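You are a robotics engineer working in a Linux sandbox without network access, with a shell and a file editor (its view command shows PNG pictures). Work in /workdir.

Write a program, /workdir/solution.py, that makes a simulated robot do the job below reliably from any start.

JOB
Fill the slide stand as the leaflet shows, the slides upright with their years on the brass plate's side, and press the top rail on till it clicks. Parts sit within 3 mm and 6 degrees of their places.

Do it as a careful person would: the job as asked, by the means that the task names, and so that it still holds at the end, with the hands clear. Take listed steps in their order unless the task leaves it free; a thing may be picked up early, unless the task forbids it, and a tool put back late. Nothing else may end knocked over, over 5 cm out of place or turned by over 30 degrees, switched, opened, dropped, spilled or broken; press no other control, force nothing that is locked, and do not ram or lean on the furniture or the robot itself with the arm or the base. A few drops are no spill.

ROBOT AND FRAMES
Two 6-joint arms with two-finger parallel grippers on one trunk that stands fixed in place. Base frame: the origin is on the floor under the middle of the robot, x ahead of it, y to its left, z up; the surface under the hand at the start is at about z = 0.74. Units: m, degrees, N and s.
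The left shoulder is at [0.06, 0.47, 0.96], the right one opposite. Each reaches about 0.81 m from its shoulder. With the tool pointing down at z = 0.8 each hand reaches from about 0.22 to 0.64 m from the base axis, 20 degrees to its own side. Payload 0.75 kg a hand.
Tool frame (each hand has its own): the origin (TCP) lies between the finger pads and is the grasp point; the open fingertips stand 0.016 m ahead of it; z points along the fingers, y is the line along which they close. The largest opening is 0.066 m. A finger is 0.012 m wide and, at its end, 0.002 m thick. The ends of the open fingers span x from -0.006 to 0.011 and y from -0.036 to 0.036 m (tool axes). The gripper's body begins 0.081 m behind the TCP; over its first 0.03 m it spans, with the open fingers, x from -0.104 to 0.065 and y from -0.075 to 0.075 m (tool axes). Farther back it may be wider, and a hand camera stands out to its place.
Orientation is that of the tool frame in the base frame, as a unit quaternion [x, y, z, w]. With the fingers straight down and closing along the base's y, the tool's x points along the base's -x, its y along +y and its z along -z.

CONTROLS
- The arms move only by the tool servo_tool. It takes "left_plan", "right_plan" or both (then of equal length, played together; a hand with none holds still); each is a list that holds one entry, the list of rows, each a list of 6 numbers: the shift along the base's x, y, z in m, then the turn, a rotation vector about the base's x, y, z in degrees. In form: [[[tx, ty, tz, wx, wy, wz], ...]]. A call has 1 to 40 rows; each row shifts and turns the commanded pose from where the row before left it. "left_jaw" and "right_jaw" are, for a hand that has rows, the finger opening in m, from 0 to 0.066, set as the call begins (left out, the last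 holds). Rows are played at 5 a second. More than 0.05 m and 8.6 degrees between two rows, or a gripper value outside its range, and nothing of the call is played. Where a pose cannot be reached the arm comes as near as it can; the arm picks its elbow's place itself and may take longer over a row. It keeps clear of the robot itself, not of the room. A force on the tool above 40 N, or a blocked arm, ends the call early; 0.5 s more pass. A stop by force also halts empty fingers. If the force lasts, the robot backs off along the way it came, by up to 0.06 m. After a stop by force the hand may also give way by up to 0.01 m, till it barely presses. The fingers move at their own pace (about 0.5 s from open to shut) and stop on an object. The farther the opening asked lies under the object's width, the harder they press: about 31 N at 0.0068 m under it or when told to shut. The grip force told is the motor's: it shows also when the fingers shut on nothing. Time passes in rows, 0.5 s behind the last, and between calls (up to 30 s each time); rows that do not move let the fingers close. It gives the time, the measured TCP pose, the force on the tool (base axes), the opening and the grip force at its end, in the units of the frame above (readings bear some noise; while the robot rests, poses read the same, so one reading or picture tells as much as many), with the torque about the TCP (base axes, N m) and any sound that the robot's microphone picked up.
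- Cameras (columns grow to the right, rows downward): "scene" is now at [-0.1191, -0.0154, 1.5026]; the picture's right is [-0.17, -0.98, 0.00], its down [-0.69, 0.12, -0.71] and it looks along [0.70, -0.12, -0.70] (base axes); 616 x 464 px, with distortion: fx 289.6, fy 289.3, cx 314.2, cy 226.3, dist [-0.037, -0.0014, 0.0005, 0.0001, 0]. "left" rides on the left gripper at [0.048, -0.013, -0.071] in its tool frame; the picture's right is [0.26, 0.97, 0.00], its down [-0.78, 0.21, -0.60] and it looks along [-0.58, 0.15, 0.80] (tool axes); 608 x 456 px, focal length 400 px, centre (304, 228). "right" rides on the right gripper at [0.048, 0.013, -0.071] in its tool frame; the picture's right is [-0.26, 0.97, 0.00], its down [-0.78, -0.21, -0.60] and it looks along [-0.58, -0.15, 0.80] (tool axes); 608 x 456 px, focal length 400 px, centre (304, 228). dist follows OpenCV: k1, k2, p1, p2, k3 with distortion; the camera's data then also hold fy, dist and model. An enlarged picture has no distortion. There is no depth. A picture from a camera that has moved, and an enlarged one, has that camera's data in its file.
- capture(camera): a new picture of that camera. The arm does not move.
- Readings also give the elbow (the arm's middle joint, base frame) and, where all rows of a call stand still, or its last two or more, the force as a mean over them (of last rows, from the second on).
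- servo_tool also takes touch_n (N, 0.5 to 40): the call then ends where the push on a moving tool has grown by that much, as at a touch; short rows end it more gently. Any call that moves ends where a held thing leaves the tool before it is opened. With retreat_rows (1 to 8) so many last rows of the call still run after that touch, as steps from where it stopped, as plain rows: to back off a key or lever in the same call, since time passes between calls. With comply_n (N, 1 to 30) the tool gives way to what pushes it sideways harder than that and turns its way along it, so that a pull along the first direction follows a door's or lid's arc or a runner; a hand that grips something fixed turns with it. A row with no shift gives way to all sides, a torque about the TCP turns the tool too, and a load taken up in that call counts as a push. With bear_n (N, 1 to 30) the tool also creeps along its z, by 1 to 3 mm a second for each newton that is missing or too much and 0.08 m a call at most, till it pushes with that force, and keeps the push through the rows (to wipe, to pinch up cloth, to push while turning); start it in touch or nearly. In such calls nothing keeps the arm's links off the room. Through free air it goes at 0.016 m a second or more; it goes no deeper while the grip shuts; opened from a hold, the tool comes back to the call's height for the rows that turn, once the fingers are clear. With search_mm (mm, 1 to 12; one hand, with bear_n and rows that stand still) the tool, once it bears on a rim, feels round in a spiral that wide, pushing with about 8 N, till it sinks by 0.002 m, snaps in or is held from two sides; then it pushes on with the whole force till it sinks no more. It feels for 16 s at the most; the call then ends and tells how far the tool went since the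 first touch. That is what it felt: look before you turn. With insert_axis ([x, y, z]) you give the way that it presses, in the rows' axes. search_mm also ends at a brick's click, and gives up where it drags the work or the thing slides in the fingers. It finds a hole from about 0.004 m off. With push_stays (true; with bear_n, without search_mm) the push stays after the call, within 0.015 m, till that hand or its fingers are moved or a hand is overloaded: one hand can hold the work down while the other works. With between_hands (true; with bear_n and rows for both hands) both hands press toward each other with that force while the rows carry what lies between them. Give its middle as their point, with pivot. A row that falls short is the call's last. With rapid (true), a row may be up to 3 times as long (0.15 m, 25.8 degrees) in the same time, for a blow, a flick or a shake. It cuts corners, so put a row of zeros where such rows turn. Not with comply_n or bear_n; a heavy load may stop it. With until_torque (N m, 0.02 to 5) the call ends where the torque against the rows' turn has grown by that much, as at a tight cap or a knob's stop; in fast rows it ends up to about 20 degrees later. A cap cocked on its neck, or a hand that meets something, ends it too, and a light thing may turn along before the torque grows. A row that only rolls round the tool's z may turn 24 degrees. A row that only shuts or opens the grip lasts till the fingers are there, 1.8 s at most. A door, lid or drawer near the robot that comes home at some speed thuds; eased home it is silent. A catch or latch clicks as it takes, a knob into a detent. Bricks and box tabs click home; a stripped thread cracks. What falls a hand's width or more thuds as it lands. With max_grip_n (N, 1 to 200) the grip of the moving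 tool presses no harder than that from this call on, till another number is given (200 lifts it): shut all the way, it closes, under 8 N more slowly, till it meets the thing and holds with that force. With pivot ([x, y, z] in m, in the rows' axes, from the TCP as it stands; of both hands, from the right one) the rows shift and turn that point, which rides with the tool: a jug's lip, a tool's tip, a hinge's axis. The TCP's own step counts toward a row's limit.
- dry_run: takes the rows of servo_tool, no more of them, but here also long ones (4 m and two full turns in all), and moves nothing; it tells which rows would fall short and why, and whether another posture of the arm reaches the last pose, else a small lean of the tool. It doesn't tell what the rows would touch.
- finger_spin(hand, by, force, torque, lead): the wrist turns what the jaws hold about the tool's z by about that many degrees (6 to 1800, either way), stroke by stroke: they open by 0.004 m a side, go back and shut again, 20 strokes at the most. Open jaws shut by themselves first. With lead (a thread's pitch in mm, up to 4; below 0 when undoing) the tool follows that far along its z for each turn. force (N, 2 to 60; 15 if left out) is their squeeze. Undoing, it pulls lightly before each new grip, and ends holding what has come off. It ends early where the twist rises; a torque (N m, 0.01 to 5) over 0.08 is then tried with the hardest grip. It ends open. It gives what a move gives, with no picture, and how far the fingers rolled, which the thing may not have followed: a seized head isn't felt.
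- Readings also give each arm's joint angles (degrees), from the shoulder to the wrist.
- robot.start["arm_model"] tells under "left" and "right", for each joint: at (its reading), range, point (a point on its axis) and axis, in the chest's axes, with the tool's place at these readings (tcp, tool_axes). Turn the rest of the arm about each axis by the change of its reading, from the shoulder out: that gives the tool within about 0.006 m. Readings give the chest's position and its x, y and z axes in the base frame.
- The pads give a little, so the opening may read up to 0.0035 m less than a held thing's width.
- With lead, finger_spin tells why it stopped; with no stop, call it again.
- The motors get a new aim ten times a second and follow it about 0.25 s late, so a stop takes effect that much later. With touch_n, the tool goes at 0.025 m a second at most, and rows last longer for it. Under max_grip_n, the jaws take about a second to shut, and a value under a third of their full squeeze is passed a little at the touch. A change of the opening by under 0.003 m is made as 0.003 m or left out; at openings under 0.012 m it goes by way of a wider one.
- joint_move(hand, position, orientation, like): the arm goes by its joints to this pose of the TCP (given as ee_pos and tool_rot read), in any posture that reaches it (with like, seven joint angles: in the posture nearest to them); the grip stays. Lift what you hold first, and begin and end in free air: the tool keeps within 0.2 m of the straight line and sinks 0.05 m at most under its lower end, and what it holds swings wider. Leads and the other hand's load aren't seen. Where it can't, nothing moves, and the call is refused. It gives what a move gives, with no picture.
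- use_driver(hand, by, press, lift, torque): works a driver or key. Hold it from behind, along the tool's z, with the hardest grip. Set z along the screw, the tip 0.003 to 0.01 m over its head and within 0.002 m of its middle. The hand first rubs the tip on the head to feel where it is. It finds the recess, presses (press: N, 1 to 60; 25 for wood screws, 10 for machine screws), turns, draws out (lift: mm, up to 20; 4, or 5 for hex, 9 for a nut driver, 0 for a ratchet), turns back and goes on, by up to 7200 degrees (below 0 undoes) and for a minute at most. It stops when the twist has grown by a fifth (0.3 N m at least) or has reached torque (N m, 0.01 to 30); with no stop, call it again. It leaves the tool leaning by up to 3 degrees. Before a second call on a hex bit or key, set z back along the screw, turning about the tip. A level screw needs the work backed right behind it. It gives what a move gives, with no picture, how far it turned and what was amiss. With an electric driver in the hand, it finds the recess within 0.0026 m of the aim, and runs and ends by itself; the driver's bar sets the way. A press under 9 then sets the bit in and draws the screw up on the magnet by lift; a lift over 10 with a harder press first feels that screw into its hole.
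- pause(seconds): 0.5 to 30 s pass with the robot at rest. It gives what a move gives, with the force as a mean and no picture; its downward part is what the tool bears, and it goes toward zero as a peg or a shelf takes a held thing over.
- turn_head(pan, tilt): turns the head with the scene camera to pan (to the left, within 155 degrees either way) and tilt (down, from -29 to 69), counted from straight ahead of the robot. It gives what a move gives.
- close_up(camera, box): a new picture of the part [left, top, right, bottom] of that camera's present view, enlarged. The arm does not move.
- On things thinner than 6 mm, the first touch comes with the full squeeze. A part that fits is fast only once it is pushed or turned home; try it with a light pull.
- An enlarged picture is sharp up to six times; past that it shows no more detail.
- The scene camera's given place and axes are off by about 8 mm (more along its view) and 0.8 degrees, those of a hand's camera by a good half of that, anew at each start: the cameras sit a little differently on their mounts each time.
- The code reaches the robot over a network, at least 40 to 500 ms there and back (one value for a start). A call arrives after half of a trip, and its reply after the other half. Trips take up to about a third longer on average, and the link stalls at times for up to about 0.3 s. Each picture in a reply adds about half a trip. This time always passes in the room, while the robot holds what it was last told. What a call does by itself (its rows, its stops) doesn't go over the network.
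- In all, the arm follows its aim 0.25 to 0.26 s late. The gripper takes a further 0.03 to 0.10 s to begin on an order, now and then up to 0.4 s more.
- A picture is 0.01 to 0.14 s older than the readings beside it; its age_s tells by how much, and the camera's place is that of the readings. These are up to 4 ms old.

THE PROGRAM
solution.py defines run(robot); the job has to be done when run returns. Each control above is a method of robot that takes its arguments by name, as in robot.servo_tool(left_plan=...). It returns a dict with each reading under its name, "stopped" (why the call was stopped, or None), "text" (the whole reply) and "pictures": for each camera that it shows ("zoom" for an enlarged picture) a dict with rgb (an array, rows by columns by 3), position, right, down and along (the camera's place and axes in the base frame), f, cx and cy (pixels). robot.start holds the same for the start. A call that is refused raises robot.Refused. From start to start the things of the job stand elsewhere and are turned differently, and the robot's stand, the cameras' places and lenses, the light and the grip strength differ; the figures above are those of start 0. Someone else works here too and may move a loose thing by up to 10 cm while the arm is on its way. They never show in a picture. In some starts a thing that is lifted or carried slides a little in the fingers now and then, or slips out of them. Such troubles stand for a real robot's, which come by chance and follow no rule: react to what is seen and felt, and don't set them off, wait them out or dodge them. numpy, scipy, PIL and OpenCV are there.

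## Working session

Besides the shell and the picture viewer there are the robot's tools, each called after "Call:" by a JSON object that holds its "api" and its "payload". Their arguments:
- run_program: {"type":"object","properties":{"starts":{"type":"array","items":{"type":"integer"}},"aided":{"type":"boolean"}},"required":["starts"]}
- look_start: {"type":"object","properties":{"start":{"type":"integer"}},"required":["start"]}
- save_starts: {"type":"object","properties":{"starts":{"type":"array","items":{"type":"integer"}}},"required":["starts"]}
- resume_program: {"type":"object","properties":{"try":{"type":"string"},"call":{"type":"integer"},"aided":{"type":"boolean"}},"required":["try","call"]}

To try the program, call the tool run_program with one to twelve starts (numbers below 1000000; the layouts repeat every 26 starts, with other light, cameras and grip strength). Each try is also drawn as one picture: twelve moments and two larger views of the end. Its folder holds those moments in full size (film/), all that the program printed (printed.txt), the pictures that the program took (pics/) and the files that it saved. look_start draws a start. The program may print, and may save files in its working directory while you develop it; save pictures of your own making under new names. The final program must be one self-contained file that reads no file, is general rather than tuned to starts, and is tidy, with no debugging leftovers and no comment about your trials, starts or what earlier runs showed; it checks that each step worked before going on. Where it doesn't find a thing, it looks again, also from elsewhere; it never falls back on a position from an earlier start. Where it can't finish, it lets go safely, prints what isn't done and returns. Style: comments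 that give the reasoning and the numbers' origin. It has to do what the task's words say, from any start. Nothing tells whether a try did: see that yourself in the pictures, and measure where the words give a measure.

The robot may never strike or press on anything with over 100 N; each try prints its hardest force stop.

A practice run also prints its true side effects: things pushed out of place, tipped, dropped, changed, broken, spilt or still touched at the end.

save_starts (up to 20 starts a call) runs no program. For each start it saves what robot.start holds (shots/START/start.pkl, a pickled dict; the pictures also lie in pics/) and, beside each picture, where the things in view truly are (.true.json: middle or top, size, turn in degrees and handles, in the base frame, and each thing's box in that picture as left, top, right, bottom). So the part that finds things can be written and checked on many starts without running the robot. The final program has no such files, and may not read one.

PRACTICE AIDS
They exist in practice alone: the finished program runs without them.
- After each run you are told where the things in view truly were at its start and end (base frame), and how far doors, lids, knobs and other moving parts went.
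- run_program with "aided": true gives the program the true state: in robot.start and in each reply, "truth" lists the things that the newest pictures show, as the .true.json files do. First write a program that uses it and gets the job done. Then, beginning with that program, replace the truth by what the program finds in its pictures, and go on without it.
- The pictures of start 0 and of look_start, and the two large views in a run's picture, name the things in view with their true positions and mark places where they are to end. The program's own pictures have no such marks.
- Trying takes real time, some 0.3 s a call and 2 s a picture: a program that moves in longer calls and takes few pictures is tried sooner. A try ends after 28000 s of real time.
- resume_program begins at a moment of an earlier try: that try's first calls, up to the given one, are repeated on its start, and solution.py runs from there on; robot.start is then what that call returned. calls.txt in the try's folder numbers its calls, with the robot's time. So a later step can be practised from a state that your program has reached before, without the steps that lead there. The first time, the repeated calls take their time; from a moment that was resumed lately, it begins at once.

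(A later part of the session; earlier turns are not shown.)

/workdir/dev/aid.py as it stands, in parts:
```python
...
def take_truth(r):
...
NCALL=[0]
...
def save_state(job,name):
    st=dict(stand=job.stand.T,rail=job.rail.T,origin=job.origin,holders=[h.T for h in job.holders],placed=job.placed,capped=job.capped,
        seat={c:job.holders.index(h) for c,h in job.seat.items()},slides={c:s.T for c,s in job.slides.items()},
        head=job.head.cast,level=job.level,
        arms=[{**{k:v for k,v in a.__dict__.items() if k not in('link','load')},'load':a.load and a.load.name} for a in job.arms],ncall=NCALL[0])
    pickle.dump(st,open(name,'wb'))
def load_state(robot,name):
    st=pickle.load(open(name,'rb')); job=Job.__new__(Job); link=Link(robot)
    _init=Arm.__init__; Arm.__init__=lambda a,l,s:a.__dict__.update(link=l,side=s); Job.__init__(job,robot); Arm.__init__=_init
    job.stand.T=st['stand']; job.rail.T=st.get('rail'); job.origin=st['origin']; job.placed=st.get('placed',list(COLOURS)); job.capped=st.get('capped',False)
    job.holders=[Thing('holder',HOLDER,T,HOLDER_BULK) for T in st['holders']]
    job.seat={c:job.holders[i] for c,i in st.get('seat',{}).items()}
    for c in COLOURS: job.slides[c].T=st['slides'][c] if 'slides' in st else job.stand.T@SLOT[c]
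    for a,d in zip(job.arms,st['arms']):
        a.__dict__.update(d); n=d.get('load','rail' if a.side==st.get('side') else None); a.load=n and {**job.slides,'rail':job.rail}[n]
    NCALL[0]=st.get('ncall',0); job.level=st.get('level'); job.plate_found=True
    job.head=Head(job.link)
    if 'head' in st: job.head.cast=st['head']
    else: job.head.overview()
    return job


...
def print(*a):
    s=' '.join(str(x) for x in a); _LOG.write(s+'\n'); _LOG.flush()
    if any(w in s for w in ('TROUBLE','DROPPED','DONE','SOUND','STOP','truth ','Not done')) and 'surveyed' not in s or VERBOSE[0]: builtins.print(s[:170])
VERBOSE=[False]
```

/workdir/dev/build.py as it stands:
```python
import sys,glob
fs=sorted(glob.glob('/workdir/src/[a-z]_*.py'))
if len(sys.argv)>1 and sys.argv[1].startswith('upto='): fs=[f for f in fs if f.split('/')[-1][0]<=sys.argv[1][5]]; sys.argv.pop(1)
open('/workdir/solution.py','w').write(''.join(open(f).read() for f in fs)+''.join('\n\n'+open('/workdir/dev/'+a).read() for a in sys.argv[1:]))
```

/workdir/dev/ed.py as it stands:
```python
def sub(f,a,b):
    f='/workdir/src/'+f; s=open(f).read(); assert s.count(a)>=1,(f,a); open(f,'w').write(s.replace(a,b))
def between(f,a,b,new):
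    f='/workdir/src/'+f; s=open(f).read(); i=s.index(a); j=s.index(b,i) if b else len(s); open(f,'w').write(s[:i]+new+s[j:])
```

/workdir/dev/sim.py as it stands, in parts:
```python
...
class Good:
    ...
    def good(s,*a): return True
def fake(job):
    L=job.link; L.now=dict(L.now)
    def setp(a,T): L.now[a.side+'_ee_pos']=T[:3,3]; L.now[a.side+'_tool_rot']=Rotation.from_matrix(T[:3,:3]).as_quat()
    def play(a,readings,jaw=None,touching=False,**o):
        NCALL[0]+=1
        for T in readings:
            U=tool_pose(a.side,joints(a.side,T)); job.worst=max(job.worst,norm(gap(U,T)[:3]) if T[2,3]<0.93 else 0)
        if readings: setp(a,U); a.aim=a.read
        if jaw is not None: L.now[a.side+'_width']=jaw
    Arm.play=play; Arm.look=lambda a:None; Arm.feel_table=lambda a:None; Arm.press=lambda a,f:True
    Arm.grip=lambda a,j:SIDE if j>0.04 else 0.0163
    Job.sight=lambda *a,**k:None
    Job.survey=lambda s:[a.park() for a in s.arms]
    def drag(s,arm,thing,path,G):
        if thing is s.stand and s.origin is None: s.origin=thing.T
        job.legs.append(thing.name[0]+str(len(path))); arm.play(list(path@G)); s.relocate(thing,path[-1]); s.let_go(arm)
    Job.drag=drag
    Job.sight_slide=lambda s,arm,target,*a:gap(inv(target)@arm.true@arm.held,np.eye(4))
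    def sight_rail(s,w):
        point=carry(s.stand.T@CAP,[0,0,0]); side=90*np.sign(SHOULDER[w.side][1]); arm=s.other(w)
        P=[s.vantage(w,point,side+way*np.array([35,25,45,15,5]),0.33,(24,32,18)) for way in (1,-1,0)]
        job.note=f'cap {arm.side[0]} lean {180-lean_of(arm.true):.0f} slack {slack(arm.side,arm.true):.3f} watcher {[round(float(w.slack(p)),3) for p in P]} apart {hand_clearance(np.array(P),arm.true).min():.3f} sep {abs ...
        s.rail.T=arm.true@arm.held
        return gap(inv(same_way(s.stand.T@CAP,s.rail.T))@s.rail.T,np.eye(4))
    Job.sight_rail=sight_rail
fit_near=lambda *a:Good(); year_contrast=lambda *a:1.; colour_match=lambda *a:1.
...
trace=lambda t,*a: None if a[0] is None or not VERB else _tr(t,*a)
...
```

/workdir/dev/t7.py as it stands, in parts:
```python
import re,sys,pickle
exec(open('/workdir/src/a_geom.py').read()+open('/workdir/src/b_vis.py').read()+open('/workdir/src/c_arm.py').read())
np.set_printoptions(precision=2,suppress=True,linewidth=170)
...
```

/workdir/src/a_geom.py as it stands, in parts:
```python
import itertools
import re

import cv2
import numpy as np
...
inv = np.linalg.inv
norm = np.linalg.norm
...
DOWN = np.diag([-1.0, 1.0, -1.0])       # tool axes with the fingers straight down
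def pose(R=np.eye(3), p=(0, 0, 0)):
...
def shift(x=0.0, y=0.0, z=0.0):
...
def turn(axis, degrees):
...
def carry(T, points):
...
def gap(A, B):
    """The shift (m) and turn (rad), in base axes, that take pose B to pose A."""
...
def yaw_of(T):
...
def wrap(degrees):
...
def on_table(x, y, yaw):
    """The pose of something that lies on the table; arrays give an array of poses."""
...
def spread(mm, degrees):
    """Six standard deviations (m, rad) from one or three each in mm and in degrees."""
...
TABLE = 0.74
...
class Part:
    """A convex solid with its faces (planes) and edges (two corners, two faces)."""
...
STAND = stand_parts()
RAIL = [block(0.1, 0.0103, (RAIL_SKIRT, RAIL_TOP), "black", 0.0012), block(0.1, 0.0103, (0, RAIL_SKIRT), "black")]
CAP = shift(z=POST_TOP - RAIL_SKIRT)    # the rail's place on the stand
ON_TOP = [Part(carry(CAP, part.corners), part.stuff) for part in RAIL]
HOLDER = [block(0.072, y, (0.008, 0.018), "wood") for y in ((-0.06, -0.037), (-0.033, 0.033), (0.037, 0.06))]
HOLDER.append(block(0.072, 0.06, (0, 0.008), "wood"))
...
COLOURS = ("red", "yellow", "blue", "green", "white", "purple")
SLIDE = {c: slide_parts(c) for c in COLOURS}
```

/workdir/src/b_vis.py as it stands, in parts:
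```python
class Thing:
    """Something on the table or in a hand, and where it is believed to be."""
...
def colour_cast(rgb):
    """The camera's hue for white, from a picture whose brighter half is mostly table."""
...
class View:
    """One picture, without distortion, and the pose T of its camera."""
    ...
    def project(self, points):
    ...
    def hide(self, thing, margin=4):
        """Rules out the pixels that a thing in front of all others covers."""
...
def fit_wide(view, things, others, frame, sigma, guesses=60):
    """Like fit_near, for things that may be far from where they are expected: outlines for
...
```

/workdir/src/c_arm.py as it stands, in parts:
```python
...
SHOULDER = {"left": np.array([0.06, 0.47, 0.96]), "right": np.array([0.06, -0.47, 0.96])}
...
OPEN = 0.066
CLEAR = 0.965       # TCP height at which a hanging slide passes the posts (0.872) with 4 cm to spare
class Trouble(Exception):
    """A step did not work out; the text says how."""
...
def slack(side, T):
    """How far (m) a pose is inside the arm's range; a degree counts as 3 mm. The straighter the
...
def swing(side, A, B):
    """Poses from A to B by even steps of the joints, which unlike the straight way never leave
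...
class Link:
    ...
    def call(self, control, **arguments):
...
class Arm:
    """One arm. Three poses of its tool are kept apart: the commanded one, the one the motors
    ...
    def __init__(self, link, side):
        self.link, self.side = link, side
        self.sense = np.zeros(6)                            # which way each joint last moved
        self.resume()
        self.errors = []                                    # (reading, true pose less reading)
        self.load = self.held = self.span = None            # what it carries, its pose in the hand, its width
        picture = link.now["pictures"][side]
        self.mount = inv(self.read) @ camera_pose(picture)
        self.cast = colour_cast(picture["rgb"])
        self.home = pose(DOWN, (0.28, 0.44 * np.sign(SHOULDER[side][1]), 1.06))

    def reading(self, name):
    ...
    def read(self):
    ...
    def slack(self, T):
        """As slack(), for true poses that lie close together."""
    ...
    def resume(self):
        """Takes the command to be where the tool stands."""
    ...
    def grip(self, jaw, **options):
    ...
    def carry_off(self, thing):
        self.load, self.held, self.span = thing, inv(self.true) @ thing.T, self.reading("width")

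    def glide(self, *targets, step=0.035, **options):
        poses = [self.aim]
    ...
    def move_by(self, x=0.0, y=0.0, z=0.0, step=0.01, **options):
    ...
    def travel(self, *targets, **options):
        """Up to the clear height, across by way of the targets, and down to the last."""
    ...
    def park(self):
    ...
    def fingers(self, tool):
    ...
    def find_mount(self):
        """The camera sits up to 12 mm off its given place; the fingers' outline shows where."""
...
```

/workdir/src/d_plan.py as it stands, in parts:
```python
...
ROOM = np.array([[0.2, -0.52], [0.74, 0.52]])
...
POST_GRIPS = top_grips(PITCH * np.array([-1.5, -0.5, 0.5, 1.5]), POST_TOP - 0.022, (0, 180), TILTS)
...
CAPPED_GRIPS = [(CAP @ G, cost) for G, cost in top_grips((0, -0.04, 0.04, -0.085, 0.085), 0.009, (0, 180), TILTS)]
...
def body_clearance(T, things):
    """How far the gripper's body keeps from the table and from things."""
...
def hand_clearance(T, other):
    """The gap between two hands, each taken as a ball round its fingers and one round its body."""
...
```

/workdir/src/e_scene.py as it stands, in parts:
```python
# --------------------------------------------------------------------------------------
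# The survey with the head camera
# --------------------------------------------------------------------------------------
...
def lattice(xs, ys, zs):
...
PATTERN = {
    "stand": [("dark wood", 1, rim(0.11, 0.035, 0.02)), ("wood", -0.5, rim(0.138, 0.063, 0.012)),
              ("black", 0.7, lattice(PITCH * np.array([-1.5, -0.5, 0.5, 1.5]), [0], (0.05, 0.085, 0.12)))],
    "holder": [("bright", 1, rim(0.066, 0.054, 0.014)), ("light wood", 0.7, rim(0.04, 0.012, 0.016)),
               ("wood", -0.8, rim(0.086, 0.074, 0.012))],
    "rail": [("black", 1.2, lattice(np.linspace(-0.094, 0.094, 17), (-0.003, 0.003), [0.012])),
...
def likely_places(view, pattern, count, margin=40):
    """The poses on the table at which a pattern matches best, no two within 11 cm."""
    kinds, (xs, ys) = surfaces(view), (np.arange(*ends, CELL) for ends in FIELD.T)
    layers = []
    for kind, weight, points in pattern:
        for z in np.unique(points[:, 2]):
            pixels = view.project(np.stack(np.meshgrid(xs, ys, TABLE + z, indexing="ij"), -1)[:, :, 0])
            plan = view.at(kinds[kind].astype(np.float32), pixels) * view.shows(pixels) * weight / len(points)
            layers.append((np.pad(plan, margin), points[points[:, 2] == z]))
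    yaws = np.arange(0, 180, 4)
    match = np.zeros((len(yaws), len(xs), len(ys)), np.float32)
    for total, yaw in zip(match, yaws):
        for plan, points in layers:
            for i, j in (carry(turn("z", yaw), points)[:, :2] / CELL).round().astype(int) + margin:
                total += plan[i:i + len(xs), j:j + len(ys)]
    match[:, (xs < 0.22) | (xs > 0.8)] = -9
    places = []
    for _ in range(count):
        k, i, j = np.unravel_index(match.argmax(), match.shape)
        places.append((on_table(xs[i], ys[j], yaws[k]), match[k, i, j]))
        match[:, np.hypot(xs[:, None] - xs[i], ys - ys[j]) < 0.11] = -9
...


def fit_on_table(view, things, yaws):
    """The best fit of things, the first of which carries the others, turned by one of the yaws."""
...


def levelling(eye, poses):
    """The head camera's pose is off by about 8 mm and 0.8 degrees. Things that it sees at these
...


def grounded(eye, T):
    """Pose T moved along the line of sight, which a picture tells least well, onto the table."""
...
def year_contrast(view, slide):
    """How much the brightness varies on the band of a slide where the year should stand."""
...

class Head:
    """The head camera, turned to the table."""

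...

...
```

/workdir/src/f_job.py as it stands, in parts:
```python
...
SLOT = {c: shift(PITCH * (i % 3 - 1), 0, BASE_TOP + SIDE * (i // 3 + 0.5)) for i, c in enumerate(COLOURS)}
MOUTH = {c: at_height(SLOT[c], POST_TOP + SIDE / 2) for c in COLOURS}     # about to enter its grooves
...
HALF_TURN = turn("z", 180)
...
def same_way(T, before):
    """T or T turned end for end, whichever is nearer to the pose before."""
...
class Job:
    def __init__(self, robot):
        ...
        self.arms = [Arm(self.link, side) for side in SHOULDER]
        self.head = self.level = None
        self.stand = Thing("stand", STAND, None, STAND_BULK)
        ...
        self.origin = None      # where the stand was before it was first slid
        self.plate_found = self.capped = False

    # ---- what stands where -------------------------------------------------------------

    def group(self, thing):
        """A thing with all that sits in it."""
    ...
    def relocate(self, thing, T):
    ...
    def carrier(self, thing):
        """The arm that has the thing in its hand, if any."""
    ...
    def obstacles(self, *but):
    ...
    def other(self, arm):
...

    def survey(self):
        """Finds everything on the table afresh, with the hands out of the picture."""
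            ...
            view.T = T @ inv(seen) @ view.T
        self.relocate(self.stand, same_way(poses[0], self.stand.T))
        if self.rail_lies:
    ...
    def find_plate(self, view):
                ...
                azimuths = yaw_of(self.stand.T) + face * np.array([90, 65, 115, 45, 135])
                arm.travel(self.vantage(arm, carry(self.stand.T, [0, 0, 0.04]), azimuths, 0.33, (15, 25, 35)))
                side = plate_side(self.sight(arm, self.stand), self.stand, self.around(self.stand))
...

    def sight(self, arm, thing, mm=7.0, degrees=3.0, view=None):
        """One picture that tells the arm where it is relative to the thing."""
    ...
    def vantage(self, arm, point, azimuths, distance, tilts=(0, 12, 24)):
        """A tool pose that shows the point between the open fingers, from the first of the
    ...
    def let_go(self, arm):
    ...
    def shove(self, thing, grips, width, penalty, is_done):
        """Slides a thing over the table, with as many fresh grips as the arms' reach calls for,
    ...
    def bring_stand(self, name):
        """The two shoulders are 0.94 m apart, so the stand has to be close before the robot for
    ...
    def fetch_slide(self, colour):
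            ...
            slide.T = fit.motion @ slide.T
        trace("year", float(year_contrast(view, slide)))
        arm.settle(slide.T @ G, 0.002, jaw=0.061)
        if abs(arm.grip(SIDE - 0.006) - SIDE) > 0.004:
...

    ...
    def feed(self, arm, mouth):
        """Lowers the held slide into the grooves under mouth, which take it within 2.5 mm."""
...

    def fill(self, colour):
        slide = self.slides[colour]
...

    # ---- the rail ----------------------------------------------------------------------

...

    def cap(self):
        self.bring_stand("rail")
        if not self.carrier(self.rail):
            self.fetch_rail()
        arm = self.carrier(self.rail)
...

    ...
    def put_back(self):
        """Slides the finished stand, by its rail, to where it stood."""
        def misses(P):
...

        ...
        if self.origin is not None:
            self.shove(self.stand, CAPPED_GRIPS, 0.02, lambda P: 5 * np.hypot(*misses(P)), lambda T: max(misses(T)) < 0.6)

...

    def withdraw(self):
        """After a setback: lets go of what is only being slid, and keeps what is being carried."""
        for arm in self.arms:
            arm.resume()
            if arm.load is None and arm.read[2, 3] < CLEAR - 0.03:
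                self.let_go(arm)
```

```bash
cd /workdir/dev; cat > p.py <<'EOF'
from ed import *
sub('a_geom.py','''ON_TOP = [Part(carry(CAP, part.corners), part.stuff) for part in RAIL]
''','')
sub('e_scene.py','# The survey with the head camera','# Finding the things on the table')
sub('e_scene.py','places.append((on_table(xs[i], ys[j], yaws[k]), match[k, i, j]))','places.append(on_table(xs[i], ys[j], yaws[k]))')
between('e_scene.py','def fit_on_table','def levelling','''def fit_on_table(view, model, T, tilt):
    """The best fit of a model near pose T, seen by a camera that may be tilted by that much.
    The pattern tells a holder's turn only roughly, and does not tell the two ends apart."""
    yaws = (0, 90, 25, 115, 65, 155) if model[0].parts is HOLDER else (0, 180, 15, 165, -15, 195)
    fits = []
    for yaw in yaws:
        things = [Thing(t.name, t.parts, T @ turn("z", yaw) @ t.T) for t in model]
        fits.append(fit_wide(view, things, [], T, spread([12, 12, 14], [tilt, tilt, 7]), 24))
        if fits[-1].good(0.78, 100):
            break
    return max(fits, key=lambda fit: fit.score)


''')
between('e_scene.py','class Head:',None,'''class Lookout:
    """A camera that overlooks the table from where it now is: the head's, or that of an arm."""

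    def __init__(self, link, arm=None):
        self.link, self.arm, self.camera = link, arm, arm.side if arm else "scene"
        picture = link.call("capture", camera=self.camera)["pictures"][self.camera]
        self.cast = arm.cast if arm else None
        self.full = View(picture, np.zeros(3))
        self.level = arm.true @ arm.mount @ inv(self.full.T) if arm else None   # stated pose to true pose

    def zoom(self, points):
        """An enlarged view that holds the points."""
        pixels, size = self.full.project(points), self.full.size
        half = np.clip(np.max(np.ptp(pixels, axis=0) / size), 1 / 6, 1) * size / 2
        middle = np.clip((pixels.min(0) + pixels.max(0)) / 2, half, size - half)
        box = np.r_[middle - half, middle + half].round().astype(int).tolist()
        picture = self.link.call("close_up", camera=self.camera, box=box)["pictures"]["zoom"]
        if self.cast is None:
            self.cast = colour_cast(picture["rgb"])
        view = View(picture, self.cast)
        if self.arm:
            view.hide(self.arm.fingers(inv(self.level) @ self.arm.true), 10)
        return view

    def search(self, models, found):
        """Enters (pose, enlarged view) into `found`, under its index, for each missing model that
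        is in sight. The likeliest places in an overview are enlarged until the model fits."""
        overview, seen = self.zoom(lattice(*ROOM.T, [TABLE])), {}
        for i, model in enumerate(models):
            corners = np.vstack([carry(t.T, part.corners) for t in model for part in t.parts])
            twins = [T for j, (T, _) in {**found, **seen}.items() if models[j] is model]
            for T in [] if i in found else likely_places(overview, PATTERN[model[0].name], 3 + len(twins)):
                if all(norm(gap(T, twin)[:2]) > 0.09 for twin in twins):
                    view = self.zoom(np.vstack([carry(shift(*d) @ T, corners) for d in lattice(*[(-0.025, 0.025)] * 2, [0])]))
                    fit = fit_on_table(view, model, T, 3 if self.arm else 0.9)
                    trace("survey", view, fit)
                    if fit.good(0.6, 80):
                        seen[i] = fit.motion @ fit.things[0].T, view
                        break
        eye, broad = overview.T[:3, 3], [T for i, (T, _) in seen.items() if models[i][0].parts is not RAIL]
        if self.level is None:
            self.level = levelling(eye, broad) if broad else np.eye(4)
        for i, (T, view) in seen.items():
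            found[i] = grounded(carry(self.level, eye), self.level @ T), view
            view.T = found[i][0] @ inv(T) @ view.T
''')
between('f_job.py','    def survey(self):','        self.relocate(self.stand, same_way(poses[0]','''    def lookouts(self):
        """The head; then, for what it cannot see, each free hand from three places."""
        yield self.head
        for arm in [arm for arm in self.arms if arm.load is None]:
            side = np.sign(SHOULDER[arm.side][1])
            for x, y, inward in ((0.25, 0.44, 10), (0.45, 0.4, 75), (0.25, 0.16, 0)):
                arm.travel(shift(x, side * y, 1.06) @ turn("z", -side * inward) @ pose(DOWN), jaw=OPEN)
                yield Lookout(self.link, arm)
            arm.park()

    def find(self, models):
        """The poses of the models (things in the frame of the first) and a view of each."""
        found = {}
        for lookout in self.lookouts():
            lookout.search(models, found)
            if len(found) == len(models):
                return zip(*[found[i] for i in range(len(models))])
        raise Trouble(f"the {next(m for i, m in enumerate(models) if i not in found)[0].name} is nowhere to be seen")

    def survey(self):
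        """Finds everything on the table afresh, with the hands out of the picture."""
        for arm in sorted(self.arms, key=lambda a: a.load is not None):
            arm.park()
        if self.head is None:
            for arm in self.arms:
                arm.find_mount()
            self.link.call("turn_head", pan=0, tilt=50)
            self.head = Lookout(self.link)
        stand, holder, rail = ([Thing(*kind, np.eye(4))] for kind in (("stand", STAND), ("holder", HOLDER), ("rail", RAIL)))
        stand += [Thing(c, SLIDE[c], SLOT[c]) for c in self.placed] + [Thing("rail", RAIL, CAP)] * self.capped
        poses, views = self.find([stand, holder, holder] + [rail] * self.rail_lies)
''')
sub('f_job.py','self.head = self.level = None','self.head = None')
sub('f_job.py','''        trace("year", float(year_contrast(view, slide)))
''','''        if year_contrast(view, slide) < 0.2:    # print gives 0.5 or more, a bare frame under 0.1
            slide.T = slide.T @ HALF_TURN
            raise Trouble(f"the {colour} slide has no year on this side")
''')
between('f_job.py','    def fill(self, colour):','    # ---- the rail ---','''    def sits(self, arm, colour):
        """Whether a look from a face of the stand shows the slide right down in its slot."""
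        slide = Thing(colour, SLIDE[colour], self.stand.T @ SLOT[colour])
        faces = sorted(yaw_of(self.stand.T) + np.array([-90, 90]), key=lambda a: abs(wrap(a - yaw_of(arm.true))))
        self.other(arm).park()
        arm.travel(self.vantage(arm, slide.T[:3, 3], faces, 0.27, (12, 24, 0)), jaw=OPEN)
        view = self.sight(arm, self.stand)
        fit = fit_near([view], [slide], [t for t in self.group(self.stand) if t.name != colour], slide.T, spread(1, 1))
        trace("seated", view, fit)
        return fit.good(0.58, 25) and abs(fit.d[2]) < 0.0018

    def fill(self, colour):
        slide, arms = self.slides[colour], self.arms
        if colour in self.seat or self.carrier(slide):
            self.bring_stand(colour)
            if not self.carrier(slide):
                self.fetch_slide(colour)
            arm = self.carrier(slide)
            self.feed(arm, self.stand.T @ MOUTH[colour])
            arm.load = None
            arm.grip(0.06)
            arm.move_by(z=0.025, jaw=OPEN)
            arms = [arm, self.other(arm)]
        if not any(self.sits(arm, colour) for arm in arms):
            raise Trouble(f"the {colour} slide is not in its slot")
        slide.T = self.stand.T @ SLOT[colour]
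        self.placed.append(colour)

''')
sub('c_arm.py','''        self.load = self.held = self.span = None            # what it carries, its pose in the hand, its width
''','''        self.load = self.held = self.span = None            # what it carries, its pose in the hand, its width
        self.source = None                                  # where the hand took it
''')
sub('c_arm.py','''        self.load, self.held, self.span = thing, inv(self.true) @ thing.T, self.reading("width")
''','''        self.load, self.held, self.span = thing, inv(self.true) @ thing.T, self.reading("width")
        self.source = self.true
''')
between('f_job.py','    def withdraw(self):',None,'''    def withdraw(self):
        """After a setback: lets go of what is only being slid, and keeps what is being carried."""
        for arm in self.arms:
            arm.resume()
            if arm.load is None and arm.read[2, 3] < CLEAR - 0.03:
                self.let_go(arm)

    def persist(self, step, *arguments, tries=6):
        """Does one step. After a setback the hands draw back and all is surveyed anew."""
        for attempt in range(tries):
            try:
                if self.in_doubt:
                    self.withdraw()
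                    self.survey()
                    self.in_doubt = False
                step(*arguments)
                return True
            except (Trouble, self.link.robot.Refused) as trouble:
                print(f"Setback: {trouble}.")
                self.in_doubt = True
        return False

    def stand_down(self):
        """Takes anything still in a hand back to where it was picked up, and clears the hands."""
        def put_down(arm):
            if arm.load:
                arm.travel(shift(z=0.03) @ arm.source)
                arm.glide(arm.source, step=0.005, touch_n=15)
                self.let_go(arm)

        for step in [self.withdraw] + [partial(do, arm) for do in (put_down, Arm.park) for arm in self.arms]:
            try:
                step()
            except (Trouble, self.link.robot.Refused) as trouble:
                print(f"Setback: {trouble}.")


def run(robot):
    job = Job(robot)
    if all(job.persist(job.fill, colour) for colour in COLOURS):
        job.persist(job.cap)
    job.stand_down()
    back = job.persist(job.put_back, tries=4)
    job.stand_down()
    undone = [f"the {c} slide is not in the stand" for c in COLOURS if c not in job.placed]
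    undone += ["the rail is not on"] * (not job.capped) + ["the stand is not back where it stood"] * (not back)
    print(f"Not done: {'; '.join(undone)}." if undone else "The stand is filled and the rail has clicked on.")
''')
sub('f_job.py','''        self.plate_found = self.capped = False
''','''        self.plate_found = self.capped = False
        self.in_doubt = True    # whether things may have moved since the last survey
''')
sub('f_job.py','''    def cap(self):
        self.bring_stand("rail")''','''    def cap(self):
        if self.capped:
            return
        self.bring_stand("rail")''')
sub('f_job.py','''        """Slides the finished stand, by its rail, to where it stood."""''','''        """Slides the stand, by its rail if that is on, to where it stood."""''')
sub('f_job.py','''            self.shove(self.stand, CAPPED_GRIPS, 0.02, lambda P''','''            grips, width = (CAPPED_GRIPS, 0.02) if self.capped else (POST_GRIPS, 0.0125)
            self.shove(self.stand, grips, width, lambda P''')
sub('a_geom.py','import re\n','import re\nfrom functools import partial\n')
EOF
python3 p.py
python3 - <<'EOF'
s=open('/workdir/dev/aid.py').read()
s=s.replace("head=job.head.cast,level=job.level,","head=job.head.cast,level=job.head.level,")
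s=s.replace("""job.level=st.get('level'); job.plate_found=True
    job.head=Head(job.link)
    if 'head' in st: job.head.cast=st['head']
    else: job.head.overview()
""","""job.plate_found=True; job.in_doubt=False
    job.head=Lookout(job.link); job.head.cast=st['head']; job.head.level=st['level']
""")
s=s.replace("('TROUBLE','DROPPED'","('Setback','is filled','TROUBLE','DROPPED'")
s=s.replace("    s=' '.join(str(x) for x in a); _LOG","    s=' '.join(str(x) for x in a); s=f'{NCALL[0]} '*s.startswith(('Setback','The stand','Not done'))+s; _LOG")
open('/workdir/dev/aid.py','w').write(s)
open('/workdir/dev/e8.py','w').write('''_persist=Job.persist
def persist(job,*a,**k):
    r=_persist(job,*a,**k)
    if job.holders: save_state(job,f'state_{NCALL[0]}.pkl')
    return r
Job.persist=persist
_run=run
def run(robot):
    take_truth(robot.start); _run(robot); print('DONE calls',NCALL[0],'cpu',round(time.process_time()))
''')
EOF
sed -i "s/    Job.drag=drag/    Job.drag=drag; Job.sits=lambda *a:True/" sim.py; cd ..; python3 dev/build.py aid.py e8.py; cd dev; timeout 500 python3 sim.py 0 5 9 21
```

```text
0 ok r10 s11 s11 | s11 s5 s7 [ 0.35 -0.04] 170 clip 0.000 cap r lean 0 slack 0.069 watcher [0.101, 0.075, 0.126] apart 0.037 sep 70 7s
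5 ok r6 s14 | s14 [0.35 0.08] 16 clip 0.000 cap l lean 0 slack 0.099 watcher [0.052, 0.105, 0.126] apart 0.039 sep 70 6s
9 ok r5 s11 s8 | s13 s3 [ 0.37 -0.07] 175 clip 0.000 cap r lean 30 slack 0.121 watcher [0.059, 0.036, 0.1] apart 0.030 sep 50 4s
21 ok s5 r2 r2 | s5 [0.34 0.04] 8 clip 0.001 cap l lean 30 slack 0.119 watcher [0.068, 0.083, 0.097] apart 0.032 sep 40 5s
```

```bash
cd /workdir/dev; cat > p.py <<'EOF'
from ed import *
between('f_job.py','    def vantage(self','    # ---- taking hold','''    def vantages(self, arm, point, azimuths, distance, tilts):
        """Per azimuth, a tool pose that shows the point between the open fingers and the room that
        the arm has there (up to 1 cm). Of the tilts, the first with most room is taken."""
        poses = np.array([shift(*point) @ turn("z", azimuth + 90) @ turn("x", tilt) @ turn("z", 90) @ pose(DOWN)
                          @ shift(*-distance * arm.mount[:3, 2] - arm.mount[:3, 3])
                          for azimuth in azimuths for tilt in tilts])
        room = np.min([arm.slack(poses), body_clearance(poses, self.obstacles()) - 0.02,
                       hand_clearance(poses, self.other(arm).true) - 0.02], axis=0).clip(max=0.01)
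        best = room.reshape(-1, len(tilts)).argmax(1) + np.arange(0, len(poses), len(tilts))
        return poses[best], room[best]

    def vantage(self, *arguments):
        poses, room = self.vantages(*arguments)
        return poses[room.argmax()]

''')
between('f_job.py','        *places, middle = [self.vantage(watcher','        if norm(gap(first','''        poses, room = self.vantages(watcher, point, side + np.arange(-70, 71, 10), 0.33, (24, 32, 18))
        a, b = max(((a, a + apart) for apart in range(3, 8) for a in range(15 - apart)),
                   key=lambda ends: (room[ends[0]:ends[1] + 1].min(), ends[1] - ends[0], -abs(sum(ends) - 14)))
        (first, second), middle = sorted(poses[[a, b]], key=lambda T: norm(gap(T, watcher.true)[:3])), poses[(a + b) // 2]
''')
EOF
python3 p.py; python3 - <<'EOF'
s=open('sim.py').read()
a=s.index("        P=[s.vantage(w"); b=s.index("        job.note=")
s=s[:a]+'''        poses, room = s.vantages(w, point, side + np.arange(-70, 71, 10), 0.33, (24, 32, 18))
        a, b = max(((a, a + apart) for apart in range(3, 8) for a in range(15 - apart)),key=lambda ends: (room[ends[0]:ends[1] + 1].min(), ends[1] - ends[0], -abs(sum(ends) - 14)))
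        P=poses[[a,b,(a+b)//2]]
        way=np.array(swing(w.side,w.home,P[2])+swing(w.side,P[2],P[0])+swing(w.side,P[2],P[1])); job.legs.append(f'({a},{b}) way {hand_clearance(way,arm.true).min():.3f}')
'''+s[b:]
open('sim.py','w').write(s)
EOF
timeout 550 python3 sim.py
```

```text
0 ok r10 s11 s11 (3,10) way 0.008 (3,10) way 0.013 (3,10) way 0.016 | s11 s5 s7 [ 0.35 -0.04] 170 clip 0.000 cap r lean 0 slack 0.069 watcher [0.047, 0.097, 0.148] apart 0.033 sep 70 7s
1 ok r5 s13 (3,10) way 0.002 (3,10) way 0.008 (3,10) way 0.013 | s13 [0.36 0.05] 17 clip 0.000 cap l lean 0 slack 0.070 watcher [0.106, 0.087, 0.109] apart 0.042 sep 70 4s
2 ok s11 r4 (3,10) way 0.017 (3,10) way 0.025 (3,10) way 0.030 | s11 [0.37 0.1 ] -43 clip 0.000 cap l lean 30 slack 0.028 watcher [0.07, 0.042, 0.111] apart 0.045 sep 70 3s
3 ok s11 r4 (4,8) way 0.033 (4,8) way 0.040 (4,9) way 0.027 | s11 [ 0.35 -0.14] -176 clip 0.000 cap r lean 30 slack 0.081 watcher [0.031, 0.051, 0.112] apart 0.032 sep 50 4s
4 ok r9 s12 (3,10) way 0.002 (3,10) way 0.008 (3,10) way 0.011 | s12 [0.39 0.12] -26 clip 0.000 cap l lean 0 slack 0.046 watcher [0.069, 0.018, 0.116] apart 0.032 sep 70 3s
5 ok r6 s14 (3,10) way 0.001 (3,10) way 0.007 (3,10) way 0.012 | s14 [0.35 0.08] 16 clip 0.000 cap l lean 0 slack 0.099 watcher [0.112, 0.08, 0.108] apart 0.042 sep 70 5s
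6 ok r4 s14 (1,8) way 0.009 (2,9) way 0.004 (3,10) way 0.001 | s14 [0.38 0.11] -23 clip 0.000 cap l lean 0 slack 0.097 watcher [0.114, 0.047, 0.071] apart 0.030 sep 70 3s
7 ok r7 s11 s7 (6,11) way 0.025 (5,11) way 0.017 (5,11) way 0.021 | s13 s4 [0.35 0.05] 6 clip 0.002 cap l lean 0 slack 0.078 watcher [0.048, 0.033, 0.128] apart 0.033 sep 60 5s
8 ok r6 s14 (2,9) way 0.030 (3,10) way 0.021 (3,10) way 0.026 | s10 s4 [0.38 0.06] 19 clip 0.000 cap r lean 30 slack 0.049 watcher [0.056, 0.052, 0.16] apart 0.040 sep 70 4s
9 ok r5 s11 s8 (3,7) way 0.030 (3,8) way 0.013 (3,8) way 0.017 | s13 s3 [ 0.37 -0.07] 175 clip 0.000 cap r lean 30 slack 0.121 watcher [0.012, 0.071, 0.104] apart 0.033 sep 50 3s
10 ok s13 r5 (3,10) way 0.063 (3,10) way 0.071 (3,10) way 0.076 | s13 [ 0.31 -0.01] 83 clip 0.001 cap r lean 20 slack 0.058 watcher [0.09, 0.099, 0.14] apart 0.090 sep 70 4s
11 ok r10 s11 s3 (5,11) way 0.019 (4,11) way 0.015 (3,10) way 0.012 | s12 [0.34 0.06] -6 clip 0.005 cap l lean 0 slack 0.087 watcher [0.068, 0.085, 0.066] apart 0.031 sep 70 4s
12 ok s6 (3,10) way 0.028 (3,10) way 0.036 (3,10) way 0.041 | s6 [0.3  0.01] 92 clip 0.000 cap r lean 30 slack 0.073 watcher [0.099, 0.097, 0.134] apart 0.061 sep 70 2s
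13 ok s7 (3,10) way 0.000 (3,10) way -0.001 (3,10) way 0.004 | s7 [0.39 0.1 ] -2 clip 0.000 cap l lean 0 slack 0.086 watcher [0.112, 0.042, 0.115] apart 0.035 sep 70 2s
14 ok r6 s13 s11 (5,12) way 0.010 (4,11) way 0.014 (4,11) way 0.015 | s11 s13 [ 0.37 -0.12] -176 clip 0.003 cap r lean 0 slack 0.108 watcher [0.048, 0.117, 0.131] apart 0.031 sep 70 6s
15 ok s15 (11,14) way -0.011 (10,14) way -0.004 (9,14) way 0.017 | s15 [ 0.32 -0.  ] 70 clip 0.000 cap r lean 0 slack 0.048 watcher [0.052, 0.142, 0.072] apart 0.031 sep 50 3s
16 ok s7 (3,10) way 0.008 (3,10) way 0.016 (3,10) way 0.021 | s7 [0.3  0.02] 105 clip 0.000 cap r lean 20 slack 0.097 watcher [0.107, 0.092, 0.129] apart 0.041 sep 70 3s
17 ok r2 s14 s4 (3,8) way 0.017 (3,9) way 0.019 (3,10) way 0.010 | s16 [ 0.34 -0.05] 175 clip 0.000 cap r lean 0 slack 0.081 watcher [0.045, 0.048, 0.126] apart 0.032 sep 70 5s
18 ok r11 s11 s5 (5,12) way 0.024 (4,11) way 0.019 (4,11) way 0.023 | s11 s5 [ 0.35 -0.06] 162 clip 0.011 cap l lean 20 slack 0.037 watcher [0.045, 0.077, 0.118] apart 0.035 sep 70 6s
19 ok r9 s11 (4,10) way 0.021 (4,10) way 0.026 (4,11) way 0.015 | s11 [ 0.38 -0.12] -154 clip 0.009 cap r lean 10 slack 0.052 watcher [0.02, 0.07, 0.134] apart 0.032 sep 70 3s
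20 ok r4 s13 (6,11) way 0.028 (6,11) way 0.024 (6,11) way 0.029 | s13 [0.36 0.07] -3 clip 0.000 cap l lean 30 slack 0.104 watcher [0.068, 0.016, 0.148] apart 0.037 sep 50 4s
21 ok s5 r2 r2 (8,11) way 0.038 (7,11) way 0.025 (7,11) way 0.030 | s5 [0.34 0.04] 8 clip 0.001 cap l lean 30 slack 0.119 watcher [0.097, 0.045, 0.136] apart 0.036 sep 40 4s
22 ok r8 s13 (8,14) way 0.015 (7,14) way 0.005 (6,13) way 0.008 | s11 s3 [ 0.39 -0.11] -136 clip 0.000 cap r lean 0 slack 0.094 watcher [0.133, 0.089, 0.052] apart 0.031 sep 70 4s
23 ok s11 s5 r3 (3,8) way 0.020 (3,8) way 0.026 (3,8) way 0.031 | s11 s5 [ 0.34 -0.05] -179 clip 0.001 cap r lean 20 slack 0.127 watcher [0.047, 0.067, 0.138] apart 0.039 sep 50 6s
24 ok r4 s9 (4,10) way 0.019 (3,10) way 0.009 (3,10) way 0.011 | s9 [0.37 0.1 ] -20 clip 0.000 cap l lean 0 slack 0.068 watcher [0.069, 0.041, 0.112] apart 0.030 sep 70 3s
25 ok r3 s7 (6,13) way 0.023 (6,13) way 0.023 (5,12) way 0.016 | s7 [ 0.33 -0.06] 177 clip 0.000 cap l lean 30 slack 0.042 watcher [0.043, 0.052, 0.133] apart 0.032 sep 70 4s
```

```bash
cd /workdir/dev; cat > p.py <<'EOF'
from ed import *
between('f_job.py','    def vantages(self','    def vantage(self, *','''    def vantages(self, arm, point, azimuths, distances, tilts):
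        """Per azimuth, a tool pose that shows the point between the open fingers, and the room that
        the arm has there (up to 1 cm). The first distance and tilt with most room are taken."""
        poses = np.array([shift(*point) @ turn("z", azimuth + 90) @ turn("x", tilt) @ turn("z", 90) @ pose(DOWN)
                          @ shift(*-distance * arm.mount[:3, 2] - arm.mount[:3, 3])
                          for azimuth, distance, tilt in itertools.product(azimuths, distances, tilts)])
        room = np.min([arm.slack(poses), body_clearance(poses, self.obstacles()) - 0.02,
                       hand_clearance(poses, self.other(arm).true) - 0.02], axis=0).clip(max=0.01)
        index = np.arange(len(poses)).reshape(len(azimuths), -1)
        best = index[:, 0] + room[index].argmax(1)
        return poses[best], room[best]

''')
sub('f_job.py','np.arange(-70, 71, 10), 0.33, (24','np.arange(-70, 71, 10), (0.33, 0.36, 0.39), (24')
sub('f_job.py','azimuths, 0.33, (15, 25, 35)','azimuths, [0.33], (15, 25, 35)')
sub('f_job.py','faces, 0.27, (12, 24, 0)','faces, [0.27], (12, 24, 0)')
EOF
python3 p.py; sed -i 's/np.arange(-70, 71, 10), 0.33, (24/np.arange(-70, 71, 10), (0.33, 0.36, 0.39), (24/' sim.py; timeout 550 python3 sim.py 3 7 9 15 20 21 23; cd ..; python3 dev/build.py aid.py e8.py
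```

```text
3 ok s11 r4 (4,11) way 0.002 (4,11) way 0.013 (4,11) way 0.010 | s11 [ 0.35 -0.14] -176 clip 0.000 cap r lean 30 slack 0.081 watcher [0.031, 0.085, 0.128] apart 0.031 sep 70 3s
7 ok r7 s11 s7 (3,10) way 0.004 (3,10) way 0.008 (3,10) way 0.007 | s13 s4 [0.35 0.05] 6 clip 0.002 cap l lean 0 slack 0.078 watcher [0.117, 0.08, 0.069] apart 0.035 sep 70 6s
9 ok r5 s11 s8 (3,10) way 0.006 (3,10) way 0.002 (3,10) way 0.005 | s13 s3 [ 0.37 -0.07] 175 clip 0.000 cap r lean 30 slack 0.121 watcher [0.012, 0.106, 0.144] apart 0.030 sep 70 3s
15 ok s15 (3,10) way -0.000 (3,10) way -0.003 (3,10) way 0.002 | s15 [ 0.32 -0.  ] 70 clip 0.000 cap r lean 0 slack 0.048 watcher [0.075, 0.052, 0.142] apart 0.035 sep 70 3s
20 ok r4 s13 (3,10) way 0.005 (3,10) way 0.012 (3,10) way 0.016 | s13 [0.36 0.07] -3 clip 0.000 cap l lean 30 slack 0.104 watcher [0.075, 0.063, 0.068] apart 0.037 sep 70 3s
21 ok s5 r2 r2 (3,10) way 0.012 (3,10) way 0.015 (3,10) way 0.015 | s5 [0.34 0.04] 8 clip 0.001 cap l lean 30 slack 0.119 watcher [0.078, 0.092, 0.117] apart 0.033 sep 70 4s
23 ok s11 s5 r3 (3,10) way -0.001 (3,10) way 0.007 (3,10) way 0.010 | s11 s5 [ 0.34 -0.05] -179 clip 0.001 cap r lean 20 slack 0.127 watcher [0.047, 0.107, 0.145] apart 0.031 sep 70 7s
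```

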